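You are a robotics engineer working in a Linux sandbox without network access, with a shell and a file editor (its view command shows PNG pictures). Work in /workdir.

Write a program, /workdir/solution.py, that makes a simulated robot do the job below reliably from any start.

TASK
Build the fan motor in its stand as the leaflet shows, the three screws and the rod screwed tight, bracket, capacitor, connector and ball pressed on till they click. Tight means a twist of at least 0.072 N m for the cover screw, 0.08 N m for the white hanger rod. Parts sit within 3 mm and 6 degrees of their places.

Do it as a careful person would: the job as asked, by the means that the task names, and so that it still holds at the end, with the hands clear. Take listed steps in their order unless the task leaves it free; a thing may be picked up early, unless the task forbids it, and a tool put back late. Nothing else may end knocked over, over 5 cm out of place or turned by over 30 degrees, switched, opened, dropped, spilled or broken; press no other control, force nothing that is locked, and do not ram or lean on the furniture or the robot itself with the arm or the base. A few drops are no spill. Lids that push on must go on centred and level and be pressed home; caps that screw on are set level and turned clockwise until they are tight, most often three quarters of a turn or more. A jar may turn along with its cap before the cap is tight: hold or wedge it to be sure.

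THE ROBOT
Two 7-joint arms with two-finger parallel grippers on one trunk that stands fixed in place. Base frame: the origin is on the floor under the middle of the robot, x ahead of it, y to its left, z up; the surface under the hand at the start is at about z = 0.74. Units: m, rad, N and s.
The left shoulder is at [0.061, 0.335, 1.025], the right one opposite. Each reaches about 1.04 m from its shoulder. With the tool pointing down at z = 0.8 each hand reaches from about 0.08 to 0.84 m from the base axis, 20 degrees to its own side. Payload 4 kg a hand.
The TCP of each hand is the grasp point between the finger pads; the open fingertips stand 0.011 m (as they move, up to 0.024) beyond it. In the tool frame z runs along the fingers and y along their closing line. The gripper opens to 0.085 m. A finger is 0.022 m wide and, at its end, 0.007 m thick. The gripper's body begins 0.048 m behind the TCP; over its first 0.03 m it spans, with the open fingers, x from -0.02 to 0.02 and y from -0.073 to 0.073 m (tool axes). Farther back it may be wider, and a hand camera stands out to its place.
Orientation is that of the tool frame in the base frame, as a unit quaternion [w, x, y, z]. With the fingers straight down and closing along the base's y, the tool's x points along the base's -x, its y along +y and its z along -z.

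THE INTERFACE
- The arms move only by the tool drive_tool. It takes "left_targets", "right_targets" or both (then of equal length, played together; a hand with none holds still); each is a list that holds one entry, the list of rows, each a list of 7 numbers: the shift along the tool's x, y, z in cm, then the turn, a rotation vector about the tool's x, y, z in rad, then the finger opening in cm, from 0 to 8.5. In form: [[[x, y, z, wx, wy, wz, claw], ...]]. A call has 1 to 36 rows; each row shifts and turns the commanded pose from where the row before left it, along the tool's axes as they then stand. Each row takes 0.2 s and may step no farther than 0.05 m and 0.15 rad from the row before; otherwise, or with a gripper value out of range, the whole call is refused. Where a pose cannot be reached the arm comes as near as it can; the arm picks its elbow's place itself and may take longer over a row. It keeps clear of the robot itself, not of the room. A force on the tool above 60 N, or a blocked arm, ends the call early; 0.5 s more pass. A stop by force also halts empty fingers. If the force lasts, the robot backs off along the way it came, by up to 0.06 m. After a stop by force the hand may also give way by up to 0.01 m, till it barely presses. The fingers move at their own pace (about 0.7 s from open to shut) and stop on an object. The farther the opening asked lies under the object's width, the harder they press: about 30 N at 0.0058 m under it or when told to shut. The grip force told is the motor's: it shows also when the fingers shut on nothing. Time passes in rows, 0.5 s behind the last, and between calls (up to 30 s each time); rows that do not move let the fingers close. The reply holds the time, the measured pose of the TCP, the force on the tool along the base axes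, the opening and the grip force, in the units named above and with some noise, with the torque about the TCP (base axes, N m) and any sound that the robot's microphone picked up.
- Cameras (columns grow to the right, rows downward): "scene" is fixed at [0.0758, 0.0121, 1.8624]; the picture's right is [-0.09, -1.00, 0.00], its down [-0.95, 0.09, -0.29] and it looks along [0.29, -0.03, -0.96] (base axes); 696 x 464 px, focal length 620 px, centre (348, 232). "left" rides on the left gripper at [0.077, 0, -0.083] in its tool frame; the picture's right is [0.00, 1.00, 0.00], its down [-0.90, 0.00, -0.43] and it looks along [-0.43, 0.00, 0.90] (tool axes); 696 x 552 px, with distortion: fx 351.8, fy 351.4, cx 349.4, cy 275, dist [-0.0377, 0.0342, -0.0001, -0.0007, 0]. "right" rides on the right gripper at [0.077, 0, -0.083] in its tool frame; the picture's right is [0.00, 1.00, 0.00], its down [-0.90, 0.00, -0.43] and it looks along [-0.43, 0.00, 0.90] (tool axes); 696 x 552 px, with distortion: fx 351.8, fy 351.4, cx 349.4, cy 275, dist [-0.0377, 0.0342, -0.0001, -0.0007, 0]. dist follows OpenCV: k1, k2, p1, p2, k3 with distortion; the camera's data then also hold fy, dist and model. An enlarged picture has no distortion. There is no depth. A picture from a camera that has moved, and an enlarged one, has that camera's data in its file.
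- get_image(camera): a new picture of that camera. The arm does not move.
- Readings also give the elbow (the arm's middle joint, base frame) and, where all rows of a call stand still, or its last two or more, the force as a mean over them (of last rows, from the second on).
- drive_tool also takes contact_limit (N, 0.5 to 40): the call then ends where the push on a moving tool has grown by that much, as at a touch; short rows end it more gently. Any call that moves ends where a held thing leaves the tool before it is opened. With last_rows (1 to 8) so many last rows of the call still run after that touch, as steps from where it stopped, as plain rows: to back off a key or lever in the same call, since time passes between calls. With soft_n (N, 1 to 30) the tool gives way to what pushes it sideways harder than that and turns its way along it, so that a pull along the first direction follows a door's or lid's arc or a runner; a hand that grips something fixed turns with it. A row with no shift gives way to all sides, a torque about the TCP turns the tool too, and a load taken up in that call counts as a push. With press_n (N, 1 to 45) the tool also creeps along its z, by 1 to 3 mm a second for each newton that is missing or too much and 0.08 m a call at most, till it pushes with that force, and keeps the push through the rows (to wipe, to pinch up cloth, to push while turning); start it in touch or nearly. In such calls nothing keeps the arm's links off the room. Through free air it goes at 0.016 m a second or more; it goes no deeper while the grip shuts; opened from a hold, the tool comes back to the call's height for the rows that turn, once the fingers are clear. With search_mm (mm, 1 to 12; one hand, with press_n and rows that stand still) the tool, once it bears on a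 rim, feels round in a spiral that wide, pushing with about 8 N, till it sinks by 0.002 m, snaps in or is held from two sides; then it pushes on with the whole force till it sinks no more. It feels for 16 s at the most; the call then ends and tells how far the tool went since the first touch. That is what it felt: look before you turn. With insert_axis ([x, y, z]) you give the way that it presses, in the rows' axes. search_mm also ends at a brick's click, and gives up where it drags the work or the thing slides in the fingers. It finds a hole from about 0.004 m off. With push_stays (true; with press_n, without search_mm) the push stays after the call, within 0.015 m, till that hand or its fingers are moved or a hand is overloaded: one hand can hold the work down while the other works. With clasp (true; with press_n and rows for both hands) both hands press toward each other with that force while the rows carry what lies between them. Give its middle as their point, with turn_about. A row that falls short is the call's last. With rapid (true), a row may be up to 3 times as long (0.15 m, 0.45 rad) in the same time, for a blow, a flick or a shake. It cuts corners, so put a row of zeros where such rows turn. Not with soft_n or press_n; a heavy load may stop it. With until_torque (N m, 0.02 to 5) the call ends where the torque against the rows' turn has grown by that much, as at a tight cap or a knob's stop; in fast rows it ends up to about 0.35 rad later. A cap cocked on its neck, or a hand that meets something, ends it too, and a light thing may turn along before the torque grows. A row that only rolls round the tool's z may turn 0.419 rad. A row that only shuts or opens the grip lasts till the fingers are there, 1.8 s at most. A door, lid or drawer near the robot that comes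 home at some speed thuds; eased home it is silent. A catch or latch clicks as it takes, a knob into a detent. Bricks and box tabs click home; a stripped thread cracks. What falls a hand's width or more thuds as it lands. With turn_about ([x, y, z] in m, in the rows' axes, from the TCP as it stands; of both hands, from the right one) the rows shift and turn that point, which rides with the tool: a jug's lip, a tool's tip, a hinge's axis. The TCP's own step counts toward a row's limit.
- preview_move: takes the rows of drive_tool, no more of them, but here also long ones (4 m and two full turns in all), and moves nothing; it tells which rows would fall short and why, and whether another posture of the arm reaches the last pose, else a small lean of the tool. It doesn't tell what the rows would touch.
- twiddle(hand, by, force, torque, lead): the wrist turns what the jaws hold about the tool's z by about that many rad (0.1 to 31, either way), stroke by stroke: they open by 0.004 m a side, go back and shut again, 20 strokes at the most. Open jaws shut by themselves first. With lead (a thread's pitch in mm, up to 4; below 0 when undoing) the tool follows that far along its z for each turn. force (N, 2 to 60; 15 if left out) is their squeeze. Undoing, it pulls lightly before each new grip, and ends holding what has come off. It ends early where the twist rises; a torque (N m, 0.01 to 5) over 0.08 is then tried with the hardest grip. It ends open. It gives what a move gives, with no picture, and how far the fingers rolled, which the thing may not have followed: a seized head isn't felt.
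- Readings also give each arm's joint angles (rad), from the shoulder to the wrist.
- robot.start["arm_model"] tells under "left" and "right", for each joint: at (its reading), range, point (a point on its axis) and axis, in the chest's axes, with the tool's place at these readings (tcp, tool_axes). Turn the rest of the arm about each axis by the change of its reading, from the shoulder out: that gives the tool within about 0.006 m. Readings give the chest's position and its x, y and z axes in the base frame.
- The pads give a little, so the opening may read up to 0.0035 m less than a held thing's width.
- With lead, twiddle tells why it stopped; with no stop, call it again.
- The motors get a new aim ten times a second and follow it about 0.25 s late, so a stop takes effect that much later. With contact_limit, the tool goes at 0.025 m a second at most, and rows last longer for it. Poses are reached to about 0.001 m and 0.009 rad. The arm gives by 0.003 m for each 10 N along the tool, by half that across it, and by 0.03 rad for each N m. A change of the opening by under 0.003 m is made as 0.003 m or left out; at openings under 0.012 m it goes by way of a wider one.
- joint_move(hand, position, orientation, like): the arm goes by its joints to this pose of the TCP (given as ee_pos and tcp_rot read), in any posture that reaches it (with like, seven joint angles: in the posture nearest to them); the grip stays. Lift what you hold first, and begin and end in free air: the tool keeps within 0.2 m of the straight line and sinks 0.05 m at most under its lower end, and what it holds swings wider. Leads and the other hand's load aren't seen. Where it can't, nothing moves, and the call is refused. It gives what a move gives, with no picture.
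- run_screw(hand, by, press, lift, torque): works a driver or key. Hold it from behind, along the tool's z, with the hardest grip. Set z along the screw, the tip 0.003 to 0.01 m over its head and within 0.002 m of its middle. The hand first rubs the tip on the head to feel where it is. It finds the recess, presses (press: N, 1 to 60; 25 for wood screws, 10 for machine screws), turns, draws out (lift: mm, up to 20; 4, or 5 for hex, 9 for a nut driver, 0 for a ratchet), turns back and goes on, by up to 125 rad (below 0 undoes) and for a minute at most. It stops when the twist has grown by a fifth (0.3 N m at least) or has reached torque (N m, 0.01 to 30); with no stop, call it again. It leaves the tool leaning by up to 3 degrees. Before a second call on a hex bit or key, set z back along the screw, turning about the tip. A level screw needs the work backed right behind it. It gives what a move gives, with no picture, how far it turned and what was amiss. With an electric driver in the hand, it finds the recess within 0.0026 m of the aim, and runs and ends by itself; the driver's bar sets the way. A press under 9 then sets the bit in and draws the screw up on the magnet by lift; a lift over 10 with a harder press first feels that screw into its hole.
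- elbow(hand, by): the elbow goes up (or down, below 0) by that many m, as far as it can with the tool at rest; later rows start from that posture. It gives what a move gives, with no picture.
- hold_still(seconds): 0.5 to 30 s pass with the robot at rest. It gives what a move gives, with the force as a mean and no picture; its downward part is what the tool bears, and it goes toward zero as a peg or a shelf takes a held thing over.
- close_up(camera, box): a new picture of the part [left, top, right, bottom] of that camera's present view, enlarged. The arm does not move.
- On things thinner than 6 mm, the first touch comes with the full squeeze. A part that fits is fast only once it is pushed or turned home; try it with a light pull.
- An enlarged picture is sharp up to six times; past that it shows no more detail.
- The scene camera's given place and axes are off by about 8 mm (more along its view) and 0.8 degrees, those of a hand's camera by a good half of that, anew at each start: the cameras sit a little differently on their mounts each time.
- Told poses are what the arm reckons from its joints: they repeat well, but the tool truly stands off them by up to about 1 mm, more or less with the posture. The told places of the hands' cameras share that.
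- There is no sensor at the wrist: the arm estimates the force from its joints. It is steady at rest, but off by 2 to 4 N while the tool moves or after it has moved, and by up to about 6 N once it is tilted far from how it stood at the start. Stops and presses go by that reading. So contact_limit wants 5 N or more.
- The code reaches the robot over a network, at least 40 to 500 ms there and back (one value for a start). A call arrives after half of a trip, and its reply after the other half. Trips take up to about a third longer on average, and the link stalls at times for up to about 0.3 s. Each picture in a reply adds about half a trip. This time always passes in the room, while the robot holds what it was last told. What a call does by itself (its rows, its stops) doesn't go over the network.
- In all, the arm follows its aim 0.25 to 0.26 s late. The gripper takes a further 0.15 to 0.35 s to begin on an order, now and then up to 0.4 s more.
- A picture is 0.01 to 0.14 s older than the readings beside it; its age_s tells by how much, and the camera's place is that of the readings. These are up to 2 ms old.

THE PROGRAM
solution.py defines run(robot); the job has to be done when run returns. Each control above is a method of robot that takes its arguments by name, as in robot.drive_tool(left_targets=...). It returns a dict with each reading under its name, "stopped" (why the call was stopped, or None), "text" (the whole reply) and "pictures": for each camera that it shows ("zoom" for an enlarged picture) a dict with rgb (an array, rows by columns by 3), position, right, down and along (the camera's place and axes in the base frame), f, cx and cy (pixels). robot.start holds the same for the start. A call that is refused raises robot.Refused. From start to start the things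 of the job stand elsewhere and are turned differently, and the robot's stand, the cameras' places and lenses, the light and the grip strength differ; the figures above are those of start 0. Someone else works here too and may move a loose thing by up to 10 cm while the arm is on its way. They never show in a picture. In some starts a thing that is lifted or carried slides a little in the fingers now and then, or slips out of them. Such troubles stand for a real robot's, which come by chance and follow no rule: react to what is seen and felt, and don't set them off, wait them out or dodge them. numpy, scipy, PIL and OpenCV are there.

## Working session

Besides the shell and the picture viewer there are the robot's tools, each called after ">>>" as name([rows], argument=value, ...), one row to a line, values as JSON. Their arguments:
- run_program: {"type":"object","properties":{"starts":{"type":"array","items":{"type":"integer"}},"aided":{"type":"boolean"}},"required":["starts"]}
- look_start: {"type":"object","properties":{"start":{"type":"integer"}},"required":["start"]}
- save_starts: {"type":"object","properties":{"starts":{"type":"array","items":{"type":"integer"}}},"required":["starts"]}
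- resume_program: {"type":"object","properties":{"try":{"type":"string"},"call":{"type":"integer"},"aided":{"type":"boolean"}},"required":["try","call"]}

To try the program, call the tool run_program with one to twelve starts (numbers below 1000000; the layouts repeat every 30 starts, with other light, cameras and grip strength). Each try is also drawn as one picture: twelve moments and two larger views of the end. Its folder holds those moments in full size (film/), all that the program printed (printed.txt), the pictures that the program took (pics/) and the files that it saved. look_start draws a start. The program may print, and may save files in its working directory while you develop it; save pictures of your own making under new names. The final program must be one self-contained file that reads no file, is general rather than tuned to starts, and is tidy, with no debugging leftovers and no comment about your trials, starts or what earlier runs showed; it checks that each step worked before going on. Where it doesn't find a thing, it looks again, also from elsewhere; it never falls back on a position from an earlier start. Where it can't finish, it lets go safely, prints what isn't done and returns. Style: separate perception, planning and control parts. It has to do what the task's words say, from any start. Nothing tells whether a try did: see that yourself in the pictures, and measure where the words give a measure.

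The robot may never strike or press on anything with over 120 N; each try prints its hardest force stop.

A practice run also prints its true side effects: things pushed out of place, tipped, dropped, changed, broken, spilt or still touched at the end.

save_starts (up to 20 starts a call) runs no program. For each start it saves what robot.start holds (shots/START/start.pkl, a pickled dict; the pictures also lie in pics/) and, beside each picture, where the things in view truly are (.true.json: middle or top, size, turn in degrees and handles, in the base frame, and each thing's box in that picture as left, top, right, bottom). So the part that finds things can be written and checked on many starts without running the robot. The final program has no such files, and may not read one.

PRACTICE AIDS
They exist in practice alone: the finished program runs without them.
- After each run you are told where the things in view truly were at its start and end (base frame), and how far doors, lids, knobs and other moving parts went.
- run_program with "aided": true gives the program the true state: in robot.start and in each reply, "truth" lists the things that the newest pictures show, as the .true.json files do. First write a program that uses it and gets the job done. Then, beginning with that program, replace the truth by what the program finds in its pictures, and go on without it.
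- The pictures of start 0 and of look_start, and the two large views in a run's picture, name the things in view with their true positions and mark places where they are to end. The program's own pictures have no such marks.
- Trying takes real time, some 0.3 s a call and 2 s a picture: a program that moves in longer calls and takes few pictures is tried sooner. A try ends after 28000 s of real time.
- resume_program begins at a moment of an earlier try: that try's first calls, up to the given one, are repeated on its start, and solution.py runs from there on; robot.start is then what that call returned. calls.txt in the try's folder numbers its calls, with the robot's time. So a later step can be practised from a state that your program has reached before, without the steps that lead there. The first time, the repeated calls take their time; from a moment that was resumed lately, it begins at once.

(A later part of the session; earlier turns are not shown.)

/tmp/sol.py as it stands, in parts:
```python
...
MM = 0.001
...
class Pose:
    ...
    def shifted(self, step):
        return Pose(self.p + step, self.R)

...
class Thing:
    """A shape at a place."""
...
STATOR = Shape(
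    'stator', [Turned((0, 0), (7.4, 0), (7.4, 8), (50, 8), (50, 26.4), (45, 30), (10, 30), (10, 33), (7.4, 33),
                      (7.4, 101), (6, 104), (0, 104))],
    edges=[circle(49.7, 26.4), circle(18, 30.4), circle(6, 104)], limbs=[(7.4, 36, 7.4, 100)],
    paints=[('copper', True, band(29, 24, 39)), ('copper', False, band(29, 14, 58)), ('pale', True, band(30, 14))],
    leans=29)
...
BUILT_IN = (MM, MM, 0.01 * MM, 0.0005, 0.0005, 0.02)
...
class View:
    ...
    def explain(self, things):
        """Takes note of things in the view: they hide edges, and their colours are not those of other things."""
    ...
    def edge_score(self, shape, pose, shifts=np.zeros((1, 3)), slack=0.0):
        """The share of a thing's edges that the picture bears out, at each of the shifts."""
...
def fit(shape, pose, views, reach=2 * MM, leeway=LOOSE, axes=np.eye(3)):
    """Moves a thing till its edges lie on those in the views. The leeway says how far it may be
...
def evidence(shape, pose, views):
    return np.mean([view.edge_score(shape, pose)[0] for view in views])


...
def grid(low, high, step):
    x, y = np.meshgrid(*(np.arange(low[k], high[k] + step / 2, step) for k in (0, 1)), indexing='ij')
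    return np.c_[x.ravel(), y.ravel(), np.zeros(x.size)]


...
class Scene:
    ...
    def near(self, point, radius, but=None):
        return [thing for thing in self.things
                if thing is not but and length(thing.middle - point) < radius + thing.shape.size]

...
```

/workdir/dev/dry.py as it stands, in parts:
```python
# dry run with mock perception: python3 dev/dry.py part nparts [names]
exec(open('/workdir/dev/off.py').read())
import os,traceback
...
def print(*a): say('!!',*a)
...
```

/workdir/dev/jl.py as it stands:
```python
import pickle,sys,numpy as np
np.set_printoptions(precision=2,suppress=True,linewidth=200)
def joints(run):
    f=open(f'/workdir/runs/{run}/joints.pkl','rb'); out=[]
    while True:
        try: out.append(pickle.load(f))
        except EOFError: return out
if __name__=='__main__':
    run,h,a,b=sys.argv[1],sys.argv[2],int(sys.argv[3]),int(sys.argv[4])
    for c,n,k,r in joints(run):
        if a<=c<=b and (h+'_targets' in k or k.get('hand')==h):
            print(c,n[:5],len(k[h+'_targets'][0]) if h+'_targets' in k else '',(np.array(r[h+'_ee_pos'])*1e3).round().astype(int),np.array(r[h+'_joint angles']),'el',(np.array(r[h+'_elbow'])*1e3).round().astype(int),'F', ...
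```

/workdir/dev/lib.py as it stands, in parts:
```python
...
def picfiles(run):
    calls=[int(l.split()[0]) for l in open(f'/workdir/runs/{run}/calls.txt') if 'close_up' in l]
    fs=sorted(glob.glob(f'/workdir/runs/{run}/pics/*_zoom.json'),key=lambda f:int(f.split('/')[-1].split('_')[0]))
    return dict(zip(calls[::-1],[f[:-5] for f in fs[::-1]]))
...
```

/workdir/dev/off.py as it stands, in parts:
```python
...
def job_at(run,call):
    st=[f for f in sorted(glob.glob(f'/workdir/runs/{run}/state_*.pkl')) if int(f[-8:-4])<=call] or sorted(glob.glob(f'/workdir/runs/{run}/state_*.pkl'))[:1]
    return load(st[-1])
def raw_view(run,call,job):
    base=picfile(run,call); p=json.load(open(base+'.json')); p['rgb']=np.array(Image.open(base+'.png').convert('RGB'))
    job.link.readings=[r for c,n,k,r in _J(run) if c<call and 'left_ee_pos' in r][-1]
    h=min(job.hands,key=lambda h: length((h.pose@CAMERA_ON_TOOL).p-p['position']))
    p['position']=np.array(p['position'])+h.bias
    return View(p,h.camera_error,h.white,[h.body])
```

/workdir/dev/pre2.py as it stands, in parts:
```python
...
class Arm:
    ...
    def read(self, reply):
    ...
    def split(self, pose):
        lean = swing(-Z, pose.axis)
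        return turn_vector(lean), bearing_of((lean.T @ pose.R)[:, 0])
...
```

```bash
cd /workdir; grep -B4 -A1 "PRINT capacitor" runs/041_start154/log.txt | grep -v "recognised 0" | cut -c1-170; echo; awk '/===== collar/,/===== capac/' runs/041_start172/log.txt | grep -v "recognised 0\|sank\|hover" | cut -c1-190; grep -h "=====" runs/041_start172/log.txt | awk '{printf "%s:%s%s ",$1,$4,$5}'; echo; grep -c "over seat" runs/041_*/log.txt | tr '\n' ' '
```

```text
 740  1508 examined left capacitor q 0.72 (402.8 -257.1 756.4) tilt 90.0 yaw 146.5 moved (0.5 0.1 -0.0) truth d(0.8 -0.1 0.4) t90 y-108.0
 740  1508 grasp right left in footing (-0.0 -19.4 27.4) lean 45 tilt 45 roll -84 open 48.00
 744  1542 hover (0.6 0.4 -0.0) edge 0.93
 745  1544   sank left left 4.10 at (414.5 -241.6 779.9) F [0.4 0.4 2.5]
 746  1545 PRINT capacitor: the fingers met something at the capacitor 
--
 791  1622 grasp right left in footing (0.0 -19.4 27.4) lean 45 tilt 45 roll -84 open 48.00
 794  1655 !! elbow ['elbow']
 796  1656 hover (0.6 0.3 -0.0) edge 0.88
 797  1659   sank left left 4.10 at (415.0 -241.9 779.9) F [ 1.  -0.4  3.5]
 798  1660 PRINT capacitor: the fingers met something at the capacitor 

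 628  1362 ===== collar cpu 92 06:54
 636  1376 examined right collar q 0.84 (423.7 -332.2 757.4) tilt 0.0 yaw 0.0 moved (-0.0 0.3 -0.0) truth d(0.7 0.8 0.4) t0 y56.0
 636  1376 grasp work right in footing (0.0 -0.0 28.9) lean 0 tilt 0 roll 0 open 35.50
 643  1386 picked opening 21.60 in hand (-0.4 -0.0 28.8) grip 38.10
 652  1403   regard collar shift (-0.6 0.0 0.0) turn 0.0 edges [0.76, 0.37] spot (-0.9 -0.0 -0.0) (-0.3 0.9 -0.0) q 0.62 eye 169 truth d(0.3 1.2 0.8) t0 y-4.0
 652  1403   remeasured stator (-0.3 0.6 0.0) tilt 0.0 yaw 0.0 edges [0.15]
 655  1407   over seat 49.90
 662  1419   regard collar shift (0.3 0.3 0.0) turn 0.0 edges [0.75, 0.49] spot (0.1 0.2 0.1) (-0.2 1.0 -0.0) q 0.60 eye 169 truth d(-0.4 1.0 0.4) t0 y-4.0
 662  1419   remeasured stator (-0.1 0.5 0.0) tilt 0.0 yaw 0.0 edges [0.13]
 665  1424   over seat 49.70
 672  1436   regard collar shift (0.3 -0.4 0.0) turn 0.0 edges [0.75, 0.36] spot (-0.0 -0.5 0.5) (-0.3 1.0 -0.0) q 0.61 eye 169 truth d(0.0 0.4 0.7) t0 y-4.0
 672  1436   remeasured stator (-0.2 0.5 0.0) tilt 0.0 yaw 0.0 edges [0.15]
 675  1441   over seat 50.00
 682  1453   regard collar shift (0.0 0.1 0.0) turn 0.0 edges [0.76, 0.41] spot (-0.2 0.1 0.4) (-0.2 1.0 -0.0) q 0.61 eye 169 truth d(-0.2 0.4 0.2) t0 y-4.0
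 682  1453   remeasured stator (-0.4 0.5 0.0) tilt 0.0 yaw 0.0 edges [0.12]
 685  1458   over seat 49.80
 692  1470   regard collar shift (-0.3 0.0 0.0) turn 0.0 edges [0.76, 0.34] spot (-0.6 -0.0 0.3) (-0.3 1.0 0.0) q 0.60 eye 169 truth d(0.1 0.9 0.9) t0 y-4.0
 692  1470   remeasured stator (0.0 -0.2 -0.0) tilt 0.0 yaw 0.0 edges [0.17]
 695  1475   over seat 49.90
 702  1489   regard collar shift (0.2 0.1 0.0) turn 0.0 edges [0.76, 0.39] spot (0.0 0.1 0.5) (-0.4 1.1 0.0) q 0.61 eye 169 truth d(0.2 0.9 0.2) t0 y-3.0
 702  1489   remeasured stator (0.2 -0.2 -0.0) tilt 0.0 yaw 0.0 edges [0.12]
 705  1493   over seat 49.70
 712  1506   regard collar shift (-0.2 0.2 0.0) turn 0.0 edges [0.77, 0.21] spot (-0.7 0.3 0.6) (-0.4 0.9 -0.0) q 0.61 eye 169 truth d(0.2 0.8 0.7) t0 y-3.0
 712  1506   remeasured stator (-0.5 0.7 0.0) tilt 0.0 yaw 0.0 edges [0.13]
 715  1511   over seat 49.90
 722  1524   regard collar shift (0.1 -0.2 0.0) turn 0.0 edges [0.74, 0.34] spot (-0.2 -0.2 0.3) (-0.5 1.1 -0.0) q 0.60 eye 169 truth d(0.0 0.5 0.5) t0 y-3.0
 722  1524   remeasured stator (0.4 -0.4 -0.0) tilt 0.0 yaw 0.0 edges [0.09]
 725  1529   over seat 49.80
 732  1542   regard collar shift (-0.5 0.0 0.0) turn 0.0 edges [0.76, 0.44] spot (-0.7 0.0 0.2) (-0.2 1.0 -0.0) q 0.60 eye 169 truth d(-0.0 1.0 0.1) t0 y-4.0
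 732  1542   remeasured stator (0.3 -0.3 -0.0) tilt 0.0 yaw 0.0 edges [0.14]
 735  1547   over seat 49.90
 742  1560   regard collar shift (0.0 -0.2 0.0) turn 0.0 edges [0.77, 0.42] spot (0.1 -0.2 -0.1) (-0.2 1.2 -0.0) q 0.58 eye 169 truth d(0.7 1.4 0.1) t0 y-4.0
 742  1560   remeasured stator (-0.1 0.2 0.0) tilt 0.0 yaw 0.0 edges [0.12]
 747  1571   pushed 8 (V([ 1. , -1.3,  0. ]), V([-0.5, -1.3, -0. ])) (567.5 8.5 847.4) F [-1.9 -0.4  2.3] False
 749  1576   pushed 8 (V([ 1.8, -1.4,  0. ]), V([-0.7, -1.4, -0. ])) (566.2 6.9 843.3) F [2.  1.  1.3] False
 749  1576   over seat 0.10
 757  1586 inspect collar miss (0.9 -1.2 0.0) [0.6, 0.36] free (-1.9 -1.6 2.6) tilt 8.7 [0.61, 0.42] yaw 0.0 truth d(3.3 2.4 0.4) t0 y-5.0
 757  1586 ===== bracket cpu 102 06:58
 764  1594 examined right bracket q 0.75 (563.8 -166.8 755.4) tilt 0.0 yaw 0.0 moved (-0.4 0.1 -0.0) truth d(0.8 1.2 0.4) t0 y-90.0
 764  1594 grasp work right in footing (0.0 0.0 30.9) lean 0 tilt 0 roll -108 open 29.60
 771  1608 picked opening 20.70 in hand (0.4 0.0 31.0) grip 38.20
 774  1614 !! elbow ['elbow']
 781  1625   regard bracket shift (-0.1 0.4 0.0) turn -0.0 edges [0.83, 0.31] spot (-0.5 0.6 0.4) (-0.5 -0.1 -0.2) q 0.76 eye -161 truth d(0.2 0.9 0.4) t0 y-90.0
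 781  1625   remeasured stator (0.0 0.0 0.0) tilt 0.0 yaw 0.0 edges [0.0]
 784  1629   over seat 31.80
 791  1640   regard bracket shift (0.1 -0.2 0.0) turn -0.0 edges [0.85, 0.42] spot (-0.5 -0.5 0.5) (-0.3 0.3 -0.4) q 0.77 eye -161 truth d(0.3 1.0 0.4) t0 y-89.0
 791  1640   remeasured stator (0.0 0.0 0.0) tilt 0.0 yaw 0.0 edges [0.0]
 794  1645   over seat 31.70
 801  1656   regard bracket shift (-0.2 -0.2 -0.0) turn -0.0 edges [0.85, 0.48] spot (-0.4 0.0 0.2) (-0.9 -0.3 -0.4) q 0.76 eye -161 truth d(0.2 1.1 0.4) t0 y-89.0
 801  1656   remeasured stator (0.0 0.0 0.0) tilt 0.0 yaw 0.0 edges [0.0]
 804  1660   over seat 31.70
 811  1672   regard bracket shift (0.5 0.2 -0.0) turn -0.0 edges [0.85, 0.25] spot (-0.1 -0.1 -0.1) (-0.6 0.4 0.1) q 0.77 eye -161 truth d(0.1 0.5 0.9) t0 y-90.0
 811  1672   remeasured stator (0.0 0.0 0.0) tilt 0.0 yaw 0.0 edges [0.0]
 814  1676   over seat 31.60
 821  1688   regard bracket shift (-0.5 0.3 0.0) turn 1.8 edges [0.85, 0.37] spot (-0.8 0.3 0.1) (-0.5 1.8 -0.1) q 0.76 eye -161 truth d(-0.2 1.0 0.4) t2 y-90.0
 821  1688   remeasured stator (0.0 0.0 0.0) tilt 0.0 yaw 0.0 edges [0.0]
 824  1693   over seat 31.80
 831  1706   regard bracket shift (0.3 -0.2 0.0) turn -0.4 edges [0.81, 0.61] spot (0.1 -0.2 0.1) (-1.0 -0.4 -0.2) q 0.70 eye -161 truth d(-0.3 1.2 0.3) t1 y-90.0
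 831  1706   remeasured stator (0.0 0.0 0.0) tilt 0.0 yaw 0.0 edges [0.0]
 834  1710   over seat 32.00
 841  1723   regard bracket shift (0.1 0.0 0.0) turn 0.0 edges [0.81, 0.38] spot (-0.0 -0.2 0.7) (0.4 0.8 0.3) q 0.74 eye -160 truth d(0.2 0.5 0.3) t1 y-90.0
 841  1723   remeasured stator (0.0 0.0 0.0) tilt 0.0 yaw 0.0 edges [0.0]
 844  1727   over seat 31.80
 851  1740   regard bracket shift (-0.2 -0.4 0.0) turn 0.0 edges [0.82, 0.3] spot (-0.5 -0.4 0.2) (0.3 0.7 0.3) q 0.74 eye -160 truth d(0.3 0.5 0.7) t1 y-90.0
 851  1740   remeasured stator (0.0 0.0 0.0) tilt 0.0 yaw 0.0 edges [0.0]
 854  1744   over seat 31.50
 861  1757   regard bracket shift (-0.1 0.1 0.0) turn 1.7 edges [0.83, 0.48] spot (-0.3 0.4 0.7) (0.2 1.7 0.2) q 0.74 eye -160 truth d(-0.3 1.1 0.5) t2 y-90.0
 861  1757   remeasured stator (0.0 0.0 0.0) tilt 0.0 yaw 0.0 edges [0.0]
 864  1761   over seat 31.60
 871  1772   regard bracket shift (0.0 0.4 0.0) turn 0.0 edges [0.83, 0.42] spot (-0.2 0.4 0.2) (-0.1 0.3 -0.1) q 0.76 eye -161 truth d(0.1 1.3 0.3) t1 y-90.0
 871  1772   remeasured stator (0.0 0.0 0.0) tilt 0.0 yaw 0.0 edges [0.0]
 874  1776   over seat 30.60
 881  1788   regard bracket shift (-0.3 -0.6 0.0) turn 0.0 edges [0.82, 0.43] spot (-0.4 -0.5 -0.5) (-0.0 0.5 -0.1) q 0.74 eye -161 truth d(0.5 1.4 0.3) t1 y-90.0
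 881  1788   remeasured stator (0.0 0.0 0.0) tilt 0.0 yaw 0.0 edges [0.0]
 884  1794   over seat 1.60
 886  1797   pushed 20 0 (567.4 8.4 864.4) F [-2.2 -1.   5.2] False
 887  1799 !! drive_tool ['heard: snap']
 888  1800   pushed 30 0 (566.7 8.6 860.3) F [-1.4  0.7  6.3] True
 890  1804   MISSED aim right (566.7 8.6 890.3) (0.7 -0.6 -3.3) [ 0.7  0.8  0.3  1.2 -0.2  1.1 -2. ]
 897  1813 inspect bracket miss (-1.2 -2.3 -0.0) [0.81, 0.74] free (-0.4 -0.1 -1.0) tilt 0.6 [0.82, 0.74] yaw -0.1 truth d(0.3 0.3 0.4) t0 y-90.0
 897  1813 ===== capacitor cpu 111 07:02
65:lowerbearing 98:rotorring 131:statorcpu 164:spacercpu 198:upperbearing 232:uppercover 265:screw1 371:screw2 473:screw3 628:collarcpu 757:bracketcpu 897:capacitorcpu 1039:connectorcpu 1079:rodcpu 1148:bellcpu 1183:ballcpu 
runs/041_start151/log.txt:16 runs/041_start152/log.txt:18 runs/041_start154/log.txt:16 runs/041_start156/log.txt:16 runs/041_start157/log.txt:20 runs/041_start158/log.txt:16 runs/041_start160/log.txt:16 runs/041_start164/log.txt:17 runs/041_start167/log.txt:16 runs/041_start169/log.txt:16 runs/041_start171/log.txt:16 runs/041_start172/log.txt:35 
```

```bash
cd /workdir; awk '/===== stator/,/===== screw 1/' runs/041_start172/log.txt | grep "remeas\|inspect\|over seat\|calib" | cut -c1-190; grep calib runs/041_start172/log.txt; awk '/===== capac/,/===== rod/' runs/041_start172/log.txt | grep -v "recognised 0\|sank\|hover" | cut -c1-160; ls runs/041_start172/ov | awk -F_ '$1>=652 && $1<=662 || $1==781 || $1==757'; grep -h "remeasured stator" runs/041_*/log.txt | sed -E 's/.*edges \[(.*)\]/\1/' | sort -n | awk '{a[NR]=$1} END{for(i=1;i<=NR;i++) printf "%s ",a[i]}'
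```

```text
 153   303   remeasured lower bearing (0.0 0.0 0.0) tilt 0.0 yaw 0.0 edges [0.0]
 156   308   over seat -1.90
 164   320 inspect stator miss (0.2 0.5 -0.0) [0.94, 0.87] free (-0.1 0.1 -0.2) tilt 0.1 [0.94, 0.87] yaw 0.0 truth d(0.1 0.7 0.4) t0 y-30.0
 186   359   remeasured stator (-0.1 -0.1 -0.0) tilt 0.0 yaw 0.0 edges [0.66]
 189   367   over seat -0.30
 198   378 inspect spacer miss (0.8 -0.4 0.0) [0.78, 0.78] free (-0.1 0.2 0.2) tilt 1.8 [0.79, 0.79] yaw 0.0 truth d(0.7 0.2 0.4) t0 y-132.0
 221   415   remeasured stator (0.1 0.2 -0.0) tilt 0.0 yaw 0.0 edges [0.72]
 224   422   over seat -0.10
 232   432 inspect upper bearing miss (-0.2 -0.2 -0.0) [0.91, 0.92] free (-0.3 0.2 0.1) tilt 1.7 [0.91, 0.92] yaw 0.0 truth d(-0.1 0.5 0.9) t0 y-139.0
 254   467   remeasured lower cover (0.4 0.3 -0.0) tilt 0.0 yaw -0.0 edges [0.64]
 257   475   over seat 0.20
 265   486 inspect upper cover miss (0.5 -0.0 0.0) [0.9, 0.88] free (0.0 0.0 0.2) tilt 0.3 [0.9, 0.88] yaw -0.4 truth d(-9.7 1.1 0.7) t0 y-90.0
  25    60 calibrated left (2.4 1.6 -5.4) (-2.1 -2.6 -3.1) motor (568.3 8.0 781.4) tilt 0.0 yaw 0.0 bias (0.0 0.0 0.0) miss 0.36 n 4 white [114.7 100.   85.9]
  45   103 calibrated right (4.5 1.5 3.8) (7.4 6.4 0.8) motor (568.3 8.0 781.4) tilt 0.0 yaw 0.0 bias (0.2 0.6 -0.1) miss 0.25 n 4 white [109.4 100.   86.1]
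 897  1813 ===== capacitor cpu 111 07:02
 903  1822   spotted (-1.0 -0.1 -2.4) [ 2.8  2.8 -0.6] [0.94, 0.69] truth d(-0.3 1.0 -1.5) t90 y66.0
 916  1845 examined right capacitor q 0.67 (443.6 -250.8 756.4) tilt 90.0 yaw -13.8 moved (-0.2 0.0 -0.0) truth d(0.6 1.2 0.4) t90 y66.0
 916  1845 grasp shift right in footing (-0.0 0.0 34.6) lean 0 tilt 0 roll -25 open 40.00
 923  1887 picked opening 26.00 in hand (0.6 -13.0 27.3) grip 38.10
 930  1899 laid down (593.9 -281.6 756.6) tilt 90.0 yaw -44.8
 936  1905 examined right capacitor q 0.71 (593.9 -281.6 756.4) tilt 90.0 yaw -44.4 moved (0.0 -0.1 -0.2) truth d(-0.1 0.4 0.4) t90 y38.0
 936  1905 grasp right right in footing (0.0 -19.4 27.4) lean 45 tilt 45 roll 64 open 48.00
 939  1917 !! elbow ['elbow']
 941  1920 !! elbow ['elbow']
 947  1928 picked opening 34.00 in hand (9.3 -0.0 36.7) grip 38.00
 950  1935 !! elbow ['elbow']
 952  1937 !! elbow ['elbow']
 954  1939 !! elbow ['elbow']
 956  1943 !! elbow ['elbow']
 958  1944 !! elbow ['elbow']
 960  1946 !! elbow ['elbow']
 962  1948 !! elbow ['elbow']
 967  1957 laid down (502.9 179.2 761.3) tilt 0.2 yaw 90.0
 969  1960 !! elbow ['elbow']
 971  1961 !! elbow ['elbow']
 973  1963 !! elbow ['elbow']
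 975  1965 !! elbow ['elbow']
 977  1967 !! elbow ['elbow']
 979  1969 !! elbow ['elbow']
 981  1971 !! elbow ['elbow']
 983  1972 !! elbow ['elbow']
 985  1974 !! elbow ['elbow']
 987  1976 !! elbow ['elbow']
 989  1978 !! elbow ['elbow']
 991  1980 !! elbow ['elbow']
 993  1982 !! elbow ['elbow']
 995  1984 !! elbow ['elbow']
 997  1988 !! elbow ['elbow']
 999  1999   swung right (330.2 -502.1 1060.1) [ 1.3 -0.   1.9  1.8  0.   1.3  0. ]
1003  2010   swung right (329.9 -502.0 1060.2) [ 1.2 -0.   1.8  1.8  0.   1.3  0. ]
1006  2014 examined left capacitor q 0.86 (503.2 178.7 761.4) tilt 0.0 yaw 89.6 moved (0.2 -0.5 0.1) truth d(0.2 0.7 0.4) t0 y180.0
1006  2014 grasp work left in footing (0.0 -0.0 33.0) lean 0 tilt 0 roll 18 open 48.00
1013  2025 picked opening 34.00 in hand (0.1 -0.0 32.6) grip 37.40
1018  2035   swung right (330.0 -302.3 1119.6) [ 1.5  0.6  2.2  1.7 -0.4  1.7  0.8]
1019  2042   swung right (330.1 -302.0 1119.7) [ 0.1 -0.1  0.   1.7  0.   1.5  0. ]
1025  2054   regard capacitor shift (0.5 -0.2 0.0) turn -0.0 edges [0.72, 0.68] spot (0.3 -0.1 0.3) (0.7 -0.8 0.3) q 0.68 eye -175 truth d(-0.3 0.6 0.4) t0 y-90
1025  2054   remeasured bracket (-0.0 0.9 -0.0) tilt 0.0 yaw 0.1 edges [0.72]
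1028  2058   over seat 1.70
1029  2060 !! drive_tool ['heard: snap']
1030  2061   pushed 20 0 (567.7 34.3 868.6) F [0.5 3.3 4.8] True
1032  2065   MISSED aim left (567.7 34.3 898.6) (0.0 0.1 -3.2) [ 0.7  0.8  0.3  1.2 -0.3  1.2 -1.9]
1039  2073 inspect capacitor miss (0.5 -1.1 0.0) [0.93, 0.66] free (0.9 -0.5 1.2) tilt 1.8 [0.89, 0.73] yaw -0.6 truth d(0.7 0.2 0.4) t0 y-90.0
1039  2073 ===== connector cpu 159 07:05
1047  2087 examined right connector q 0.87 (645.5 -387.1 757.4) tilt 0.0 yaw 120.5 moved (0.2 0.0 0.0) truth d(0.5 0.9 0.4) t0 y30.0
1047  2087 grasp work right in footing (0.0 -0.0 32.0) lean 0 tilt 0 roll 36 open 42.00
1054  2098 picked opening 28.10 in hand (-0.3 0.0 31.5) grip 37.70
1063  2117   regard connector shift (-0.3 0.2 -0.0) turn 0.0 edges [0.78, 0.44] spot (0.1 0.2 -0.5) (-0.4 1.0 0.1) q 0.69 eye -165 truth d(-0.2 0.8 0.1) t0 y-90
1063  2117   remeasured bracket (-0.0 -0.7 0.0) tilt 0.0 yaw -0.6 edges [0.71]
1066  2122   over seat 1.60
1068  2125   pushed 20 0 (568.0 -18.0 868.2) F [-2.  -0.7  6.8] False
1069  2127 !! drive_tool ['heard: snap']
1070  2128   pushed 30 0 (568.3 -18.1 867.0) F [0.7 0.4 6.5] True
1072  2131   MISSED aim right (568.3 -18.1 897.0) (-0.3 0.1 -4.1) [ 0.7  0.8  0.4  1.2 -0.3  1.2 -1.9]
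1079  2140 inspect connector miss (0.5 -0.1 0.0) [0.92, 0.74] free (0.5 0.9 0.8) tilt 2.8 [0.91, 0.77] yaw -0.3 truth d(0.4 0.5 0.4) t0 y-90.0
1079  2140 ===== rod cpu 160 07:06
0652_109_regard.jpg
0652_110_regard.jpg
0652_111_mate_stator.jpg
0662_112_regard.jpg
0662_113_regard.jpg
0662_114_mate_stator.jpg
0757_139_mate_collar.jpg
0757_140_mate_collar.jpg
0781_146_regard.jpg
0781_147_regard.jpg
0781_148_mate_stator.jpg
0.0 0.0 0.0 0.0 0.0 0.0 0.0 0.0 0.0 0.0 0.0 0.0 0.0 0.0 0.0 0.0 0.0 0.0 0.0 0.0 0.0 0.0 0.0 0.0 0.0 0.0 0.0 0.0 0.0 0.0 0.0 0.0 0.09 0.12 0.12 0.12 0.13 0.13 0.14 0.15 0.15 0.17 0.19 0.2 0.21 0.31 0.33 0.34 0.48 0.5 0.51 0.53 0.56 0.58 0.58 0.59 0.59 0.59 0.59 0.62 0.63 0.63 0.63 0.64 0.64 0.64 0.66 0.66 0.66 0.67 0.67 0.68 0.68 0.69 0.69 0.72 0.72 0.74 0.8 
```

```bash
cd /workdir/runs/041_start172/ov; python3 - <<'E'
import cv2,numpy as np
fs='0652_109_regard.jpg 0652_110_regard.jpg 0652_111_mate_stator.jpg 0757_139_mate_collar.jpg 0757_140_mate_collar.jpg 0781_148_mate_stator.jpg'.split()
ims=[cv2.resize(cv2.imread(f),(620,500)) for f in fs]
cv2.imwrite('/tmp/m.png',np.vstack([np.hstack(ims[:3]),np.hstack(ims[3:])]))
E
cd /workdir; sed -n '/^def leaflet_steps/,$p' src/e_planning.py; sed -n '/^class Scene/,/^def room/p' src/e_planning.py;  grep "remeasured stator" runs/041_*/log.txt | awk '{printf "%s:%s:%s ", substr($1,14,3),$2,$NF}'
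```

```text
def leaflet_steps():
    holes = [EAR_RADIUS / MM * heading(angle) for angle in EAR_ANGLES]
    screws = [Step(f'screw {number}', SCREW, 'upper cover', (x, y, -4.7), 10.3, 7.5, 7.5, 'tighten screw')
              for number, (x, y, _) in enumerate(holes, 1)]
    return [
        Step('lower bearing', BEARING, 'lower cover', (0, 0, -23.5), -16, 6, 6, None),
        Step('rotor ring', RING, 'lower cover', (0, 0, -7), 0, 8, 8, None),
        Step('stator', STATOR, 'lower bearing', (0, 0, 2.5), 23, 2.5, 2.5, None),
        Step('spacer', SPACER, 'stator', (0, 0, 33), 104, 2.5, 50, None),
        Step('upper bearing', BEARING, 'stator', (0, 0, 43), 104, 2.5, 40, None),
        Step('upper cover', UPPER_COVER, 'lower cover', (0, 0, 0), 72, 2.5, 5, 'square'),
        *screws,
        Step('collar', COLLAR, 'stator', (0, 0, 54), 104, 2, 30, None),
        Step('bracket', BRACKET, 'stator', (0, 0, 72), 104, 4, 12, 'snap'),
        Step('capacitor', CAPACITOR, 'bracket', (0, 26, 3), 9, 4, 4, 'snap'),
        Step('connector', CONNECTOR, 'bracket', (0, -26, 3), 9, 4, 4, 'snap'),
        Step('rod', ROD, 'stator', (0, 0, 87), 104, 12, 12, 'tighten rod'),
        Step('bell', BELL, 'rod', (0, 0, -23), 118, 18, 50, None),
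        Step('ball', BALL, 'rod', (0, 0, 100), 118, 6, 6, 'snap'),
    ]


def seat_of(step, scene):
    """Where a part is to end: under the place where it enters its mate, and square with the motor."""
    mate = scene.built[step.mate]
    x, y, z = np.array(step.offset) * MM
    mouth = mate.pose @ np.array([x, y, step.mouth * MM])
    return upright([*mouth[:2], mate.pose.p[2] + z], mate.pose.yaw if mate.shape.turns else scene.motor.yaw)


def depth_of(step):
    """How far a part goes in."""
    return (step.mouth - step.offset[2]) * MM


def rise_of(step):
    """How far above its seat a part waits, and is looked at, before it goes in."""
    return depth_of(step) + 14 * MM
class Scene:
    """What is known to be where."""

    def __init__(self):
        self.motor = None       # the lower cover's pose
        self.loose, self.fixtures, self.built = [], [], {}

    @property
    def bench(self):
        return self.motor.p[2] - RIM_HEIGHT if self.motor else BENCH_TOP

    @property
    def things(self):
        return [*self.loose, *self.fixtures, *self.built.values()]

    def over_stand(self, point):
        return np.abs(point - self.motor.p)[:2].max() < 0.095

    def near(self, point, radius, but=None):
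        return [thing for thing in self.things
                if thing is not but and length(thing.middle - point) < radius + thing.shape.size]

    def free_spots(self, shape, side, near):
        """Places with room round them on the board to one side of the stand, the best first."""
        places = np.array([self.motor.p * [1, 1, 0] + [x, y * side, self.bench + BOARD_HEIGHT]
                           for x in np.arange(-0.11, 0.11, 0.015) for y in np.arange(0.17, 0.42, 0.015)])
        gaps = np.min([thing.distance(places + Z * 7 * MM) for thing in self.things], axis=0) - shape.size
        merit = np.minimum(gaps, 0.045) - 0.08 * length(places - near)
        return [places[k] for k in np.argsort(-merit) if gaps[k] > 0.01]


def room(points, things, enough=0.03):
t15:195:[0.68] t15:230:[0.66] t15:701:[0.69] t15:744:[0.0] t15:878:[0.0] t15:221:[0.21] t15:257:[0.63] t15:674:[0.8] t15:718:[0.0] t15:885:[0.0] t15:197:[0.67] t15:233:[0.53] t15:648:[0.58] t15:683:[0.0] t15:982:[0.34] t15:186:[0.48] t15:221:[0.58] t15:636:[0.59] t15:670:[0.0] t15:822:[0.0] t15:232:[0.72] t15:267:[0.31] t15:688:[0.62] t15:761:[0.0] t15:933:[0.0] t15:197:[0.51] t15:231:[0.33] t15:607:[0.5] t15:642:[0.0] t15:761:[0.0] t16:191:[0.69] t16:226:[0.67] t16:636:[0.74] t16:671:[0.0] t16:812:[0.0] t16:208:[0.64] t16:265:[0.59] t16:736:[0.64] t16:772:[0.0] t16:947:[0.2] t16:216:[0.66] t16:251:[0.64] t16:689:[0.56] t16:722:[0.0] t16:848:[0.0] t16:192:[0.19] t16:226:[0.63] t16:662:[0.59] t16:704:[0.0] t16:833:[0.0] t17:186:[0.68] t17:221:[0.63] t17:638:[0.59] t17:672:[0.0] t17:783:[0.0] t17:186:[0.66] t17:221:[0.72] t17:652:[0.15] t17:662:[0.13] t17:672:[0.15] t17:682:[0.12] t17:692:[0.17] t17:702:[0.12] t17:712:[0.13] t17:722:[0.09] t17:732:[0.14] t17:742:[0.12] t17:781:[0.0] t17:791:[0.0] t17:801:[0.0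] t17:811:[0.0] t17:821:[0.0] t17:831:[0.0] t17:841:[0.0] t17:851:[0.0] t17:861:[0.0] t17:871:[0.0] t17:881:[0.0] t17:2176:[0.0] 
```

View /tmp/m.png

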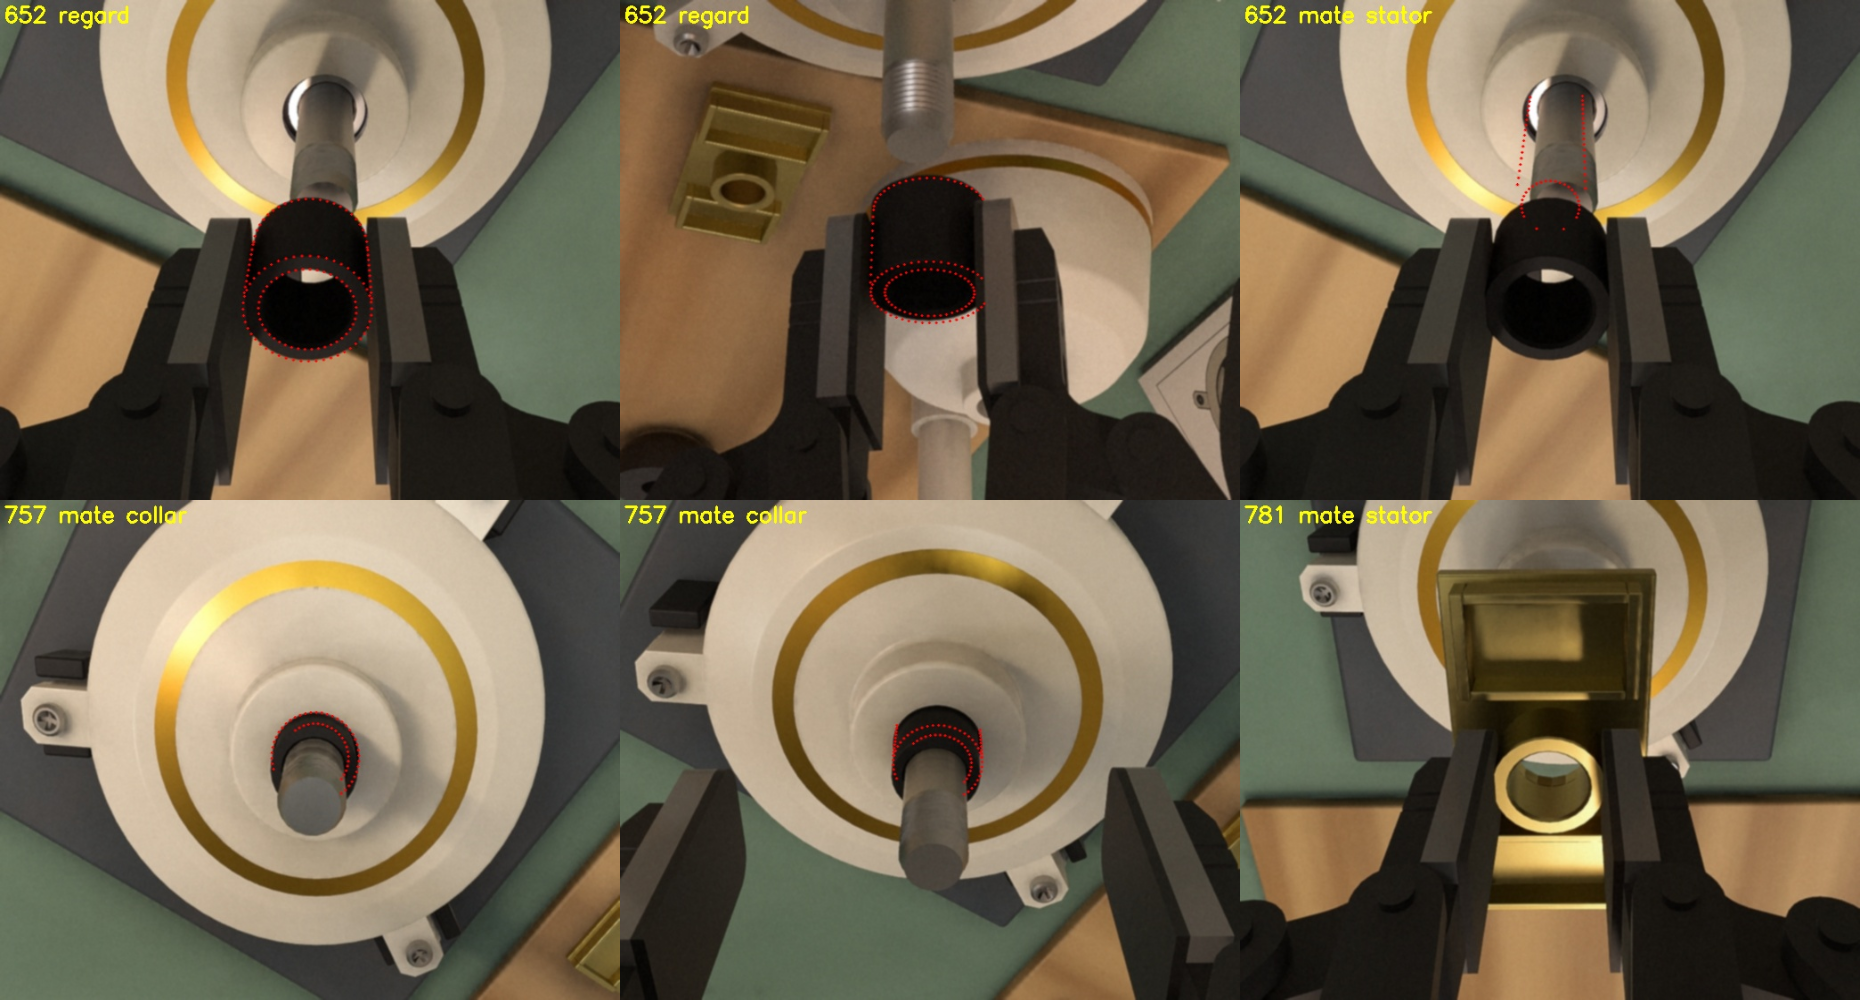

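```bash
cd /workdir; cat > /tmp/t15.py <<'E'
exec(open('/workdir/dev/off.py').read())
import re
cv2.setNumThreads(1)
def shaft(stator,views):
    shifts=grid(-5*MM*np.ones(2),5*MM*np.ones(2),0.4*MM)
    scores=sum(v.edge_score(STATOR,stator.pose,shifts,0.3*MM) for v in views)
    pose=fit(STATOR,stator.pose.shifted(shifts[scores.argmax()]),views,0.8*MM,BUILT_IN)
    return Thing(STATOR,pose,evidence(STATOR,pose,views))
for n,f in enumerate(sorted(glob.glob('/workdir/runs/0[34][178]_*/log.txt'))):
    run=f.split('/')[-2]
    if n%2!=int(sys.argv[1]) or run[:3]=='031': continue
    L=open(f).read(); out=[]
    S={m.group(2).strip():int(m.group(1)) for m in re.finditer(r'^ *(\d+) +\d+ ===== (.*) cpu',L,re.M)}
    for name,nxt in ('upper cover','screw 1'),('collar','bracket'),('bracket','capacitor'),('connector','rod'):
        if nxt not in S: continue
        c=[int(m.group(1)) for m in re.finditer(r'^ *(\d+) +\d+ inspect '+name,L,re.M)][-1]
        job=job_at(run,S[nxt]); cs=[k for k in sorted(picfiles(run)) if k<=c][-2:]; V=[raw_view(run,k,job) for k in cs]
        st=job.scene.built['stator']
        for v in V: v.explain(job.scene.near(st.middle,.1,but=st))
        s=shaft(st,V); cov=job.scene.built['upper cover'].pose.p
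        out.append('%s d%s c%s q%.2f'%(name[:4],np.round((s.pose.p-st.pose.p)[:2]*1e3,1),np.round((s.pose.p-cov)[:2]*1e3,1),s.quality))
    tries=lambda a,b: L.split('===== '+a)[1].split('===== '+b)[0].count('over seat') if b in S else -1
    print(run[:3],run[9:],' '.join(out).replace('  ',' '),tries('collar','bracket'),tries('bracket','capacitor'),tries('rod','bell'),flush=True)
E
(python3 /tmp/t15.py 0 > /tmp/o0.txt 2>&1 &); python3 /tmp/t15.py 1 > /tmp/o1.txt 2>&1; sleep 5; sort /tmp/o0.txt /tmp/o1.txt
```

```text
037 56 uppe d[ 0.3 -0.8] c[-0.1 0.1] q0.77 -1 -1 -1
037 57 uppe d[-0. -0.6] c[ 0. -0.1] q0.84 coll d[0.3 0.3] c[ 2. -1.2] q0.65 brac d[0.2 0.4] c[ 1.9 -1.1] q0.75 conn d[0.3 0.4] c[ 2. -1.] q0.78 1 1 1
037 58 uppe d[0.8 1. ] c[-0.2 -1. ] q0.79 coll d[ 0.8 -0. ] c[1.6 1.7] q0.63 brac d[0.8 0.3] c[1.6 2. ] q0.68 conn d[ 0.7 -0.2] c[1.5 1.6] q0.82 1 1 1
037 59 uppe d[-0. -0.1] c[0.9 0.1] q0.81 coll d[-0.1 0.3] c[1.6 1. ] q0.76 brac d[0.2 0.5] c[1.9 1.1] q0.77 conn d[-0.  0.5] c[1.7 1.2] q0.77 1 1 1
037 60 uppe d[ 0.8 -1. ] c[ 0.3 -0.9] q0.81 coll d[ 0.2 -0.4] c[ 1.2 -0.9] q0.68 brac d[0.6 0. ] c[ 1.6 -0.5] q0.72 conn d[0.6 0. ] c[ 1.6 -0.5] q0.76 1 1 1
037 61 uppe d[ 0. -0.4] c[0.3 0.6] q0.72 coll d[ 0.1 -0.2] c[-0.1 -0. ] q0.64 brac d[ 0.5 -0.3] c[ 0.2 -0.2] q0.79 conn d[ 0.5 -0.4] c[ 0.2 -0.3] q0.79 1 1 1
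037 62 uppe d[ 0. -0.3] c[-0.5 0.2] q0.73 coll d[-0.2 0. ] c[ 0.5 -0.3] q0.52 brac d[0.3 0.5] c[1.1 0.2] q0.82 conn d[0.6 0.1] c[ 1.3 -0.2] q0.72 1 1 1
037 65 uppe d[0.2 0.1] c[-0.2 0.1] q0.78 coll d[ 0.1 -0.1] c[ 0.6 -0.2] q0.75 brac d[0.4 0. ] c[ 0.9 -0. ] q0.76 conn d[ 0.8 -0.3] c[ 1.4 -0.4] q0.79 1 1 1
037 66 uppe d[ 0.1 -0.2] c[-0.1 0.6] q0.80 coll d[0.2 0. ] c[ 0.8 -1. ] q0.84 brac d[ 0.3 -0. ] c[ 0.8 -1.1] q0.77 conn d[ 0.3 -0. ] c[ 0.9 -1.1] q0.79 1 1 1
037 68 uppe d[ 0.1 -0.4] c[-0.2 0.2] q0.77 coll d[ 0. -0.2] c[ 0.1 -0.8] q0.79 brac d[0. 0.1] c[ 0.1 -0.6] q0.72 conn d[0.6 0.2] c[ 0.6 -0.5] q0.78 1 1 1
037 71 uppe d[ 0. -0.2] c[-0.2 0.3] q0.78 coll d[-0.3 0.3] c[ 0.2 -0.3] q0.69 brac d[0.6 0.6] c[ 1.1 -0. ] q0.69 conn d[1. 0.3] c[ 1.5 -0.3] q0.80 1 1 1
037 84 uppe d[ 0. -0.2] c[-0.1 0.4] q0.71 coll d[-0.4 0.2] c[1.9 0.3] q0.57 brac d[-0.  0.2] c[2.3 0.3] q0.79 conn d[-0.1 0.4] c[2.2 0.5] q0.76 1 1 1
038 100 uppe d[ 0.3 -0. ] c[0.2 0.5] q0.77 coll d[ 0.2 -0.2] c[0.8 0.7] q0.74 brac d[0.6 0. ] c[1.2 0.9] q0.81 conn d[0.8 0.4] c[1.4 1.3] q0.81 1 1 1
038 104 uppe d[ 0. -0.3] c[-0.3 0.5] q0.79 coll d[-0.3 -0. ] c[1. 1.3] q0.61 brac d[0.4 0.1] c[1.8 1.4] q0.71 conn d[0.6 0.1] c[1.9 1.4] q0.79 1 1 1
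038 107 uppe d[ 0.1 -0. ] c[-0.5 -0.2] q0.71 coll d[-0. -0.2] c[0.1 0.6] q0.83 brac d[ 0.7 -0.3] c[0.8 0.5] q0.73 conn d[ 0.9 -0.1] c[1. 0.6] q0.64 1 1 1
038 109 uppe d[ 0. -0.5] c[-0.6 -0.1] q0.73 coll d[-0.2 0.7] c[0.5 0.4] q0.73 brac d[0.8 0. ] c[ 1.4 -0.2] q0.84 conn d[0.8 0.5] c[1.5 0.3] q0.78 1 1 1
038 112 uppe d[0.1 0.2] c[-0.4 -0.3] q0.79 coll d[0.3 0.3] c[ 1.3 -0.6] q0.83 brac d[0.9 0.8] c[ 2. -0.1] q0.77 conn d[1. 0.4] c[ 2.1 -0.5] q0.81 1 1 1
038 116 uppe d[-0.1 -0.2] c[0.1 0.5] q0.74 coll d[-0.2 0.2] c[ 0.1 -0.5] q0.74 brac d[0.1 0.4] c[ 0.5 -0.3] q0.73 conn d[0.2 0.4] c[ 0.5 -0.3] q0.76 2 1 1
038 91 uppe d[-0.2 -0.3] c[-0.3 0.7] q0.70 coll d[-0.3 0.2] c[-0.1 0.4] q0.55 brac d[-0.2 -0.2] c[-0. -0.1] q0.76 conn d[-0.5 0. ] c[-0.3 0.2] q0.81 1 1 1
038 92 uppe d[-0. -0.] c[-0.3 0.5] q0.72 coll d[ 0.2 -0.1] c[0.9 1.9] q0.83 brac d[ 0.2 -0.3] c[1. 1.7] q0.85 conn d[ 0.4 -0.3] c[1.1 1.7] q0.81 1 1 1
038 94 uppe d[-0.3 -0.8] c[-0.3 -0.6] q0.81 coll d[0.2 0.1] c[-0.1 -0.6] q0.75 brac d[0.4 0.5] c[ 0.1 -0.2] q0.74 conn d[0.6 0.4] c[ 0.3 -0.2] q0.79 1 1 1
038 96 uppe d[-0.1 -0.3] c[0.6 0.5] q0.75 coll d[0.2 0.1] c[0.3 0. ] q0.69 brac d[0.3 0.1] c[0.4 0. ] q0.78 conn d[0.6 0.1] c[ 0.7 -0. ] q0.82 1 1 1
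038 97 uppe d[-0.1 -0.6] c[0.9 0. ] q0.75 coll d[-0.3 0.4] c[1.5 1.3] q0.78 brac d[-0.2 0.1] c[1.6 1. ] q0.85 conn d[0.4 0.6] c[2.1 1.5] q0.78 1 1 1
038 98 uppe d[0.9 0.4] c[ 0.2 -0. ] q0.78 coll d[-0.2 0.3] c[-1.  0.6] q0.80 brac d[0.6 0.6] c[-0.1 0.8] q0.75 conn d[0.6 0.8] c[-0.1 1. ] q0.80 1 1 1
041 151 uppe d[-0.1 0.1] c[-0.6 -0.1] q0.77 coll d[ 0. -0.2] c[0.9 0.7] q0.57 brac d[ 0.6 -0.2] c[1.4 0.7] q0.83 conn d[0.5 0.1] c[1.4 1. ] q0.80 1 1 1
041 152 uppe d[ 0.1 -0. ] c[-0.6 -0.3] q0.67 coll d[-0.  0.2] c[0.7 1.2] q0.76 brac d[ 0.5 -0.2] c[1.3 0.8] q0.77 conn d[0.9 0.6] c[1.6 1.6] q0.79 1 1 1
041 154 uppe d[ 0. -0.1] c[-0.2 0.2] q0.71 coll d[0.1 0.4] c[0.5 0.1] q0.73 brac d[-0.1 0.3] c[ 0.4 -0. ] q0.75 conn d[-0. -0.1] c[ 0.4 -0.4] q0.80 1 1 1
041 156 uppe d[-0. -0.2] c[-0.3 0.1] q0.73 coll d[0.2 0.2] c[ 1.4 -0.6] q0.76 brac d[0.3 0.3] c[ 1.6 -0.4] q0.77 conn d[0.5 0.4] c[ 1.7 -0.3] q0.81 1 1 1
041 157 uppe d[0.6 0.4] c[-0.4 -0.3] q0.73 coll d[0.3 0.1] c[1.2 0.5] q0.84 brac d[ 0.6 -0. ] c[1.6 0.4] q0.84 conn d[0.9 0.3] c[1.9 0.7] q0.78 1 1 1
041 158 uppe d[-0.5 -0.7] c[-0.5 0. ] q0.78 coll d[-0.2 -0.8] c[-0.1 -0.9] q0.79 brac d[ 0.1 -0.8] c[ 0.1 -0.9] q0.74 conn d[ 0. -0.5] c[ 0.1 -0.6] q0.80 1 1 1
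041 160 uppe d[ 0.1 -0.3] c[0. 0.1] q0.72 coll d[-0.2 0.3] c[0.1 0.1] q0.58 brac d[0.3 0.7] c[0.6 0.5] q0.74 conn d[0.4 0.7] c[0.7 0.4] q0.79 1 1 1
041 164 uppe d[ 0.2 -0.5] c[-0.3 -0.1] q0.70 coll d[ 0.1 -0.3] c[ 0.6 -1.4] q0.69 brac d[0.4 0.4] c[ 0.9 -0.7] q0.76 conn d[0.8 0.6] c[ 1.3 -0.5] q0.80 1 1 1
041 167 uppe d[ 0. -0.4] c[-0.4 0.2] q0.69 coll d[0.2 0.1] c[0.2 0.7] q0.82 brac d[0.6 0.2] c[0.9 0.7] q0.78 conn d[0.9 0.3] c[1.3 0.9] q0.87 1 1 1
041 169 uppe d[ 0.5 -0.2] c[-0.5 -0.1] q0.72 coll d[-0.  0.3] c[1. 0.4] q0.71 brac d[0.9 0.2] c[1.9 0.2] q0.85 conn d[0.9 0.3] c[2. 0.3] q0.79 1 1 1
041 171 uppe d[-0.1 0. ] c[-0.3 -0.3] q0.78 coll d[-0.5 0. ] c[ 2.1 -0.6] q0.76 brac d[-0.3 0.2] c[ 2.2 -0.5] q0.77 conn d[-0.1 0.1] c[ 2.4 -0.6] q0.76 1 1 1
041 172 uppe d[-0.2 -0.1] c[-0.4 0.5] q0.78 coll d[-1.7 -2.4] c[0.1 0.1] q0.67 brac d[-1.2 -2. ] c[0.6 0.4] q0.72 conn d[-0.9 -2.1] c[0.9 0.4] q0.78 10 11 1
```

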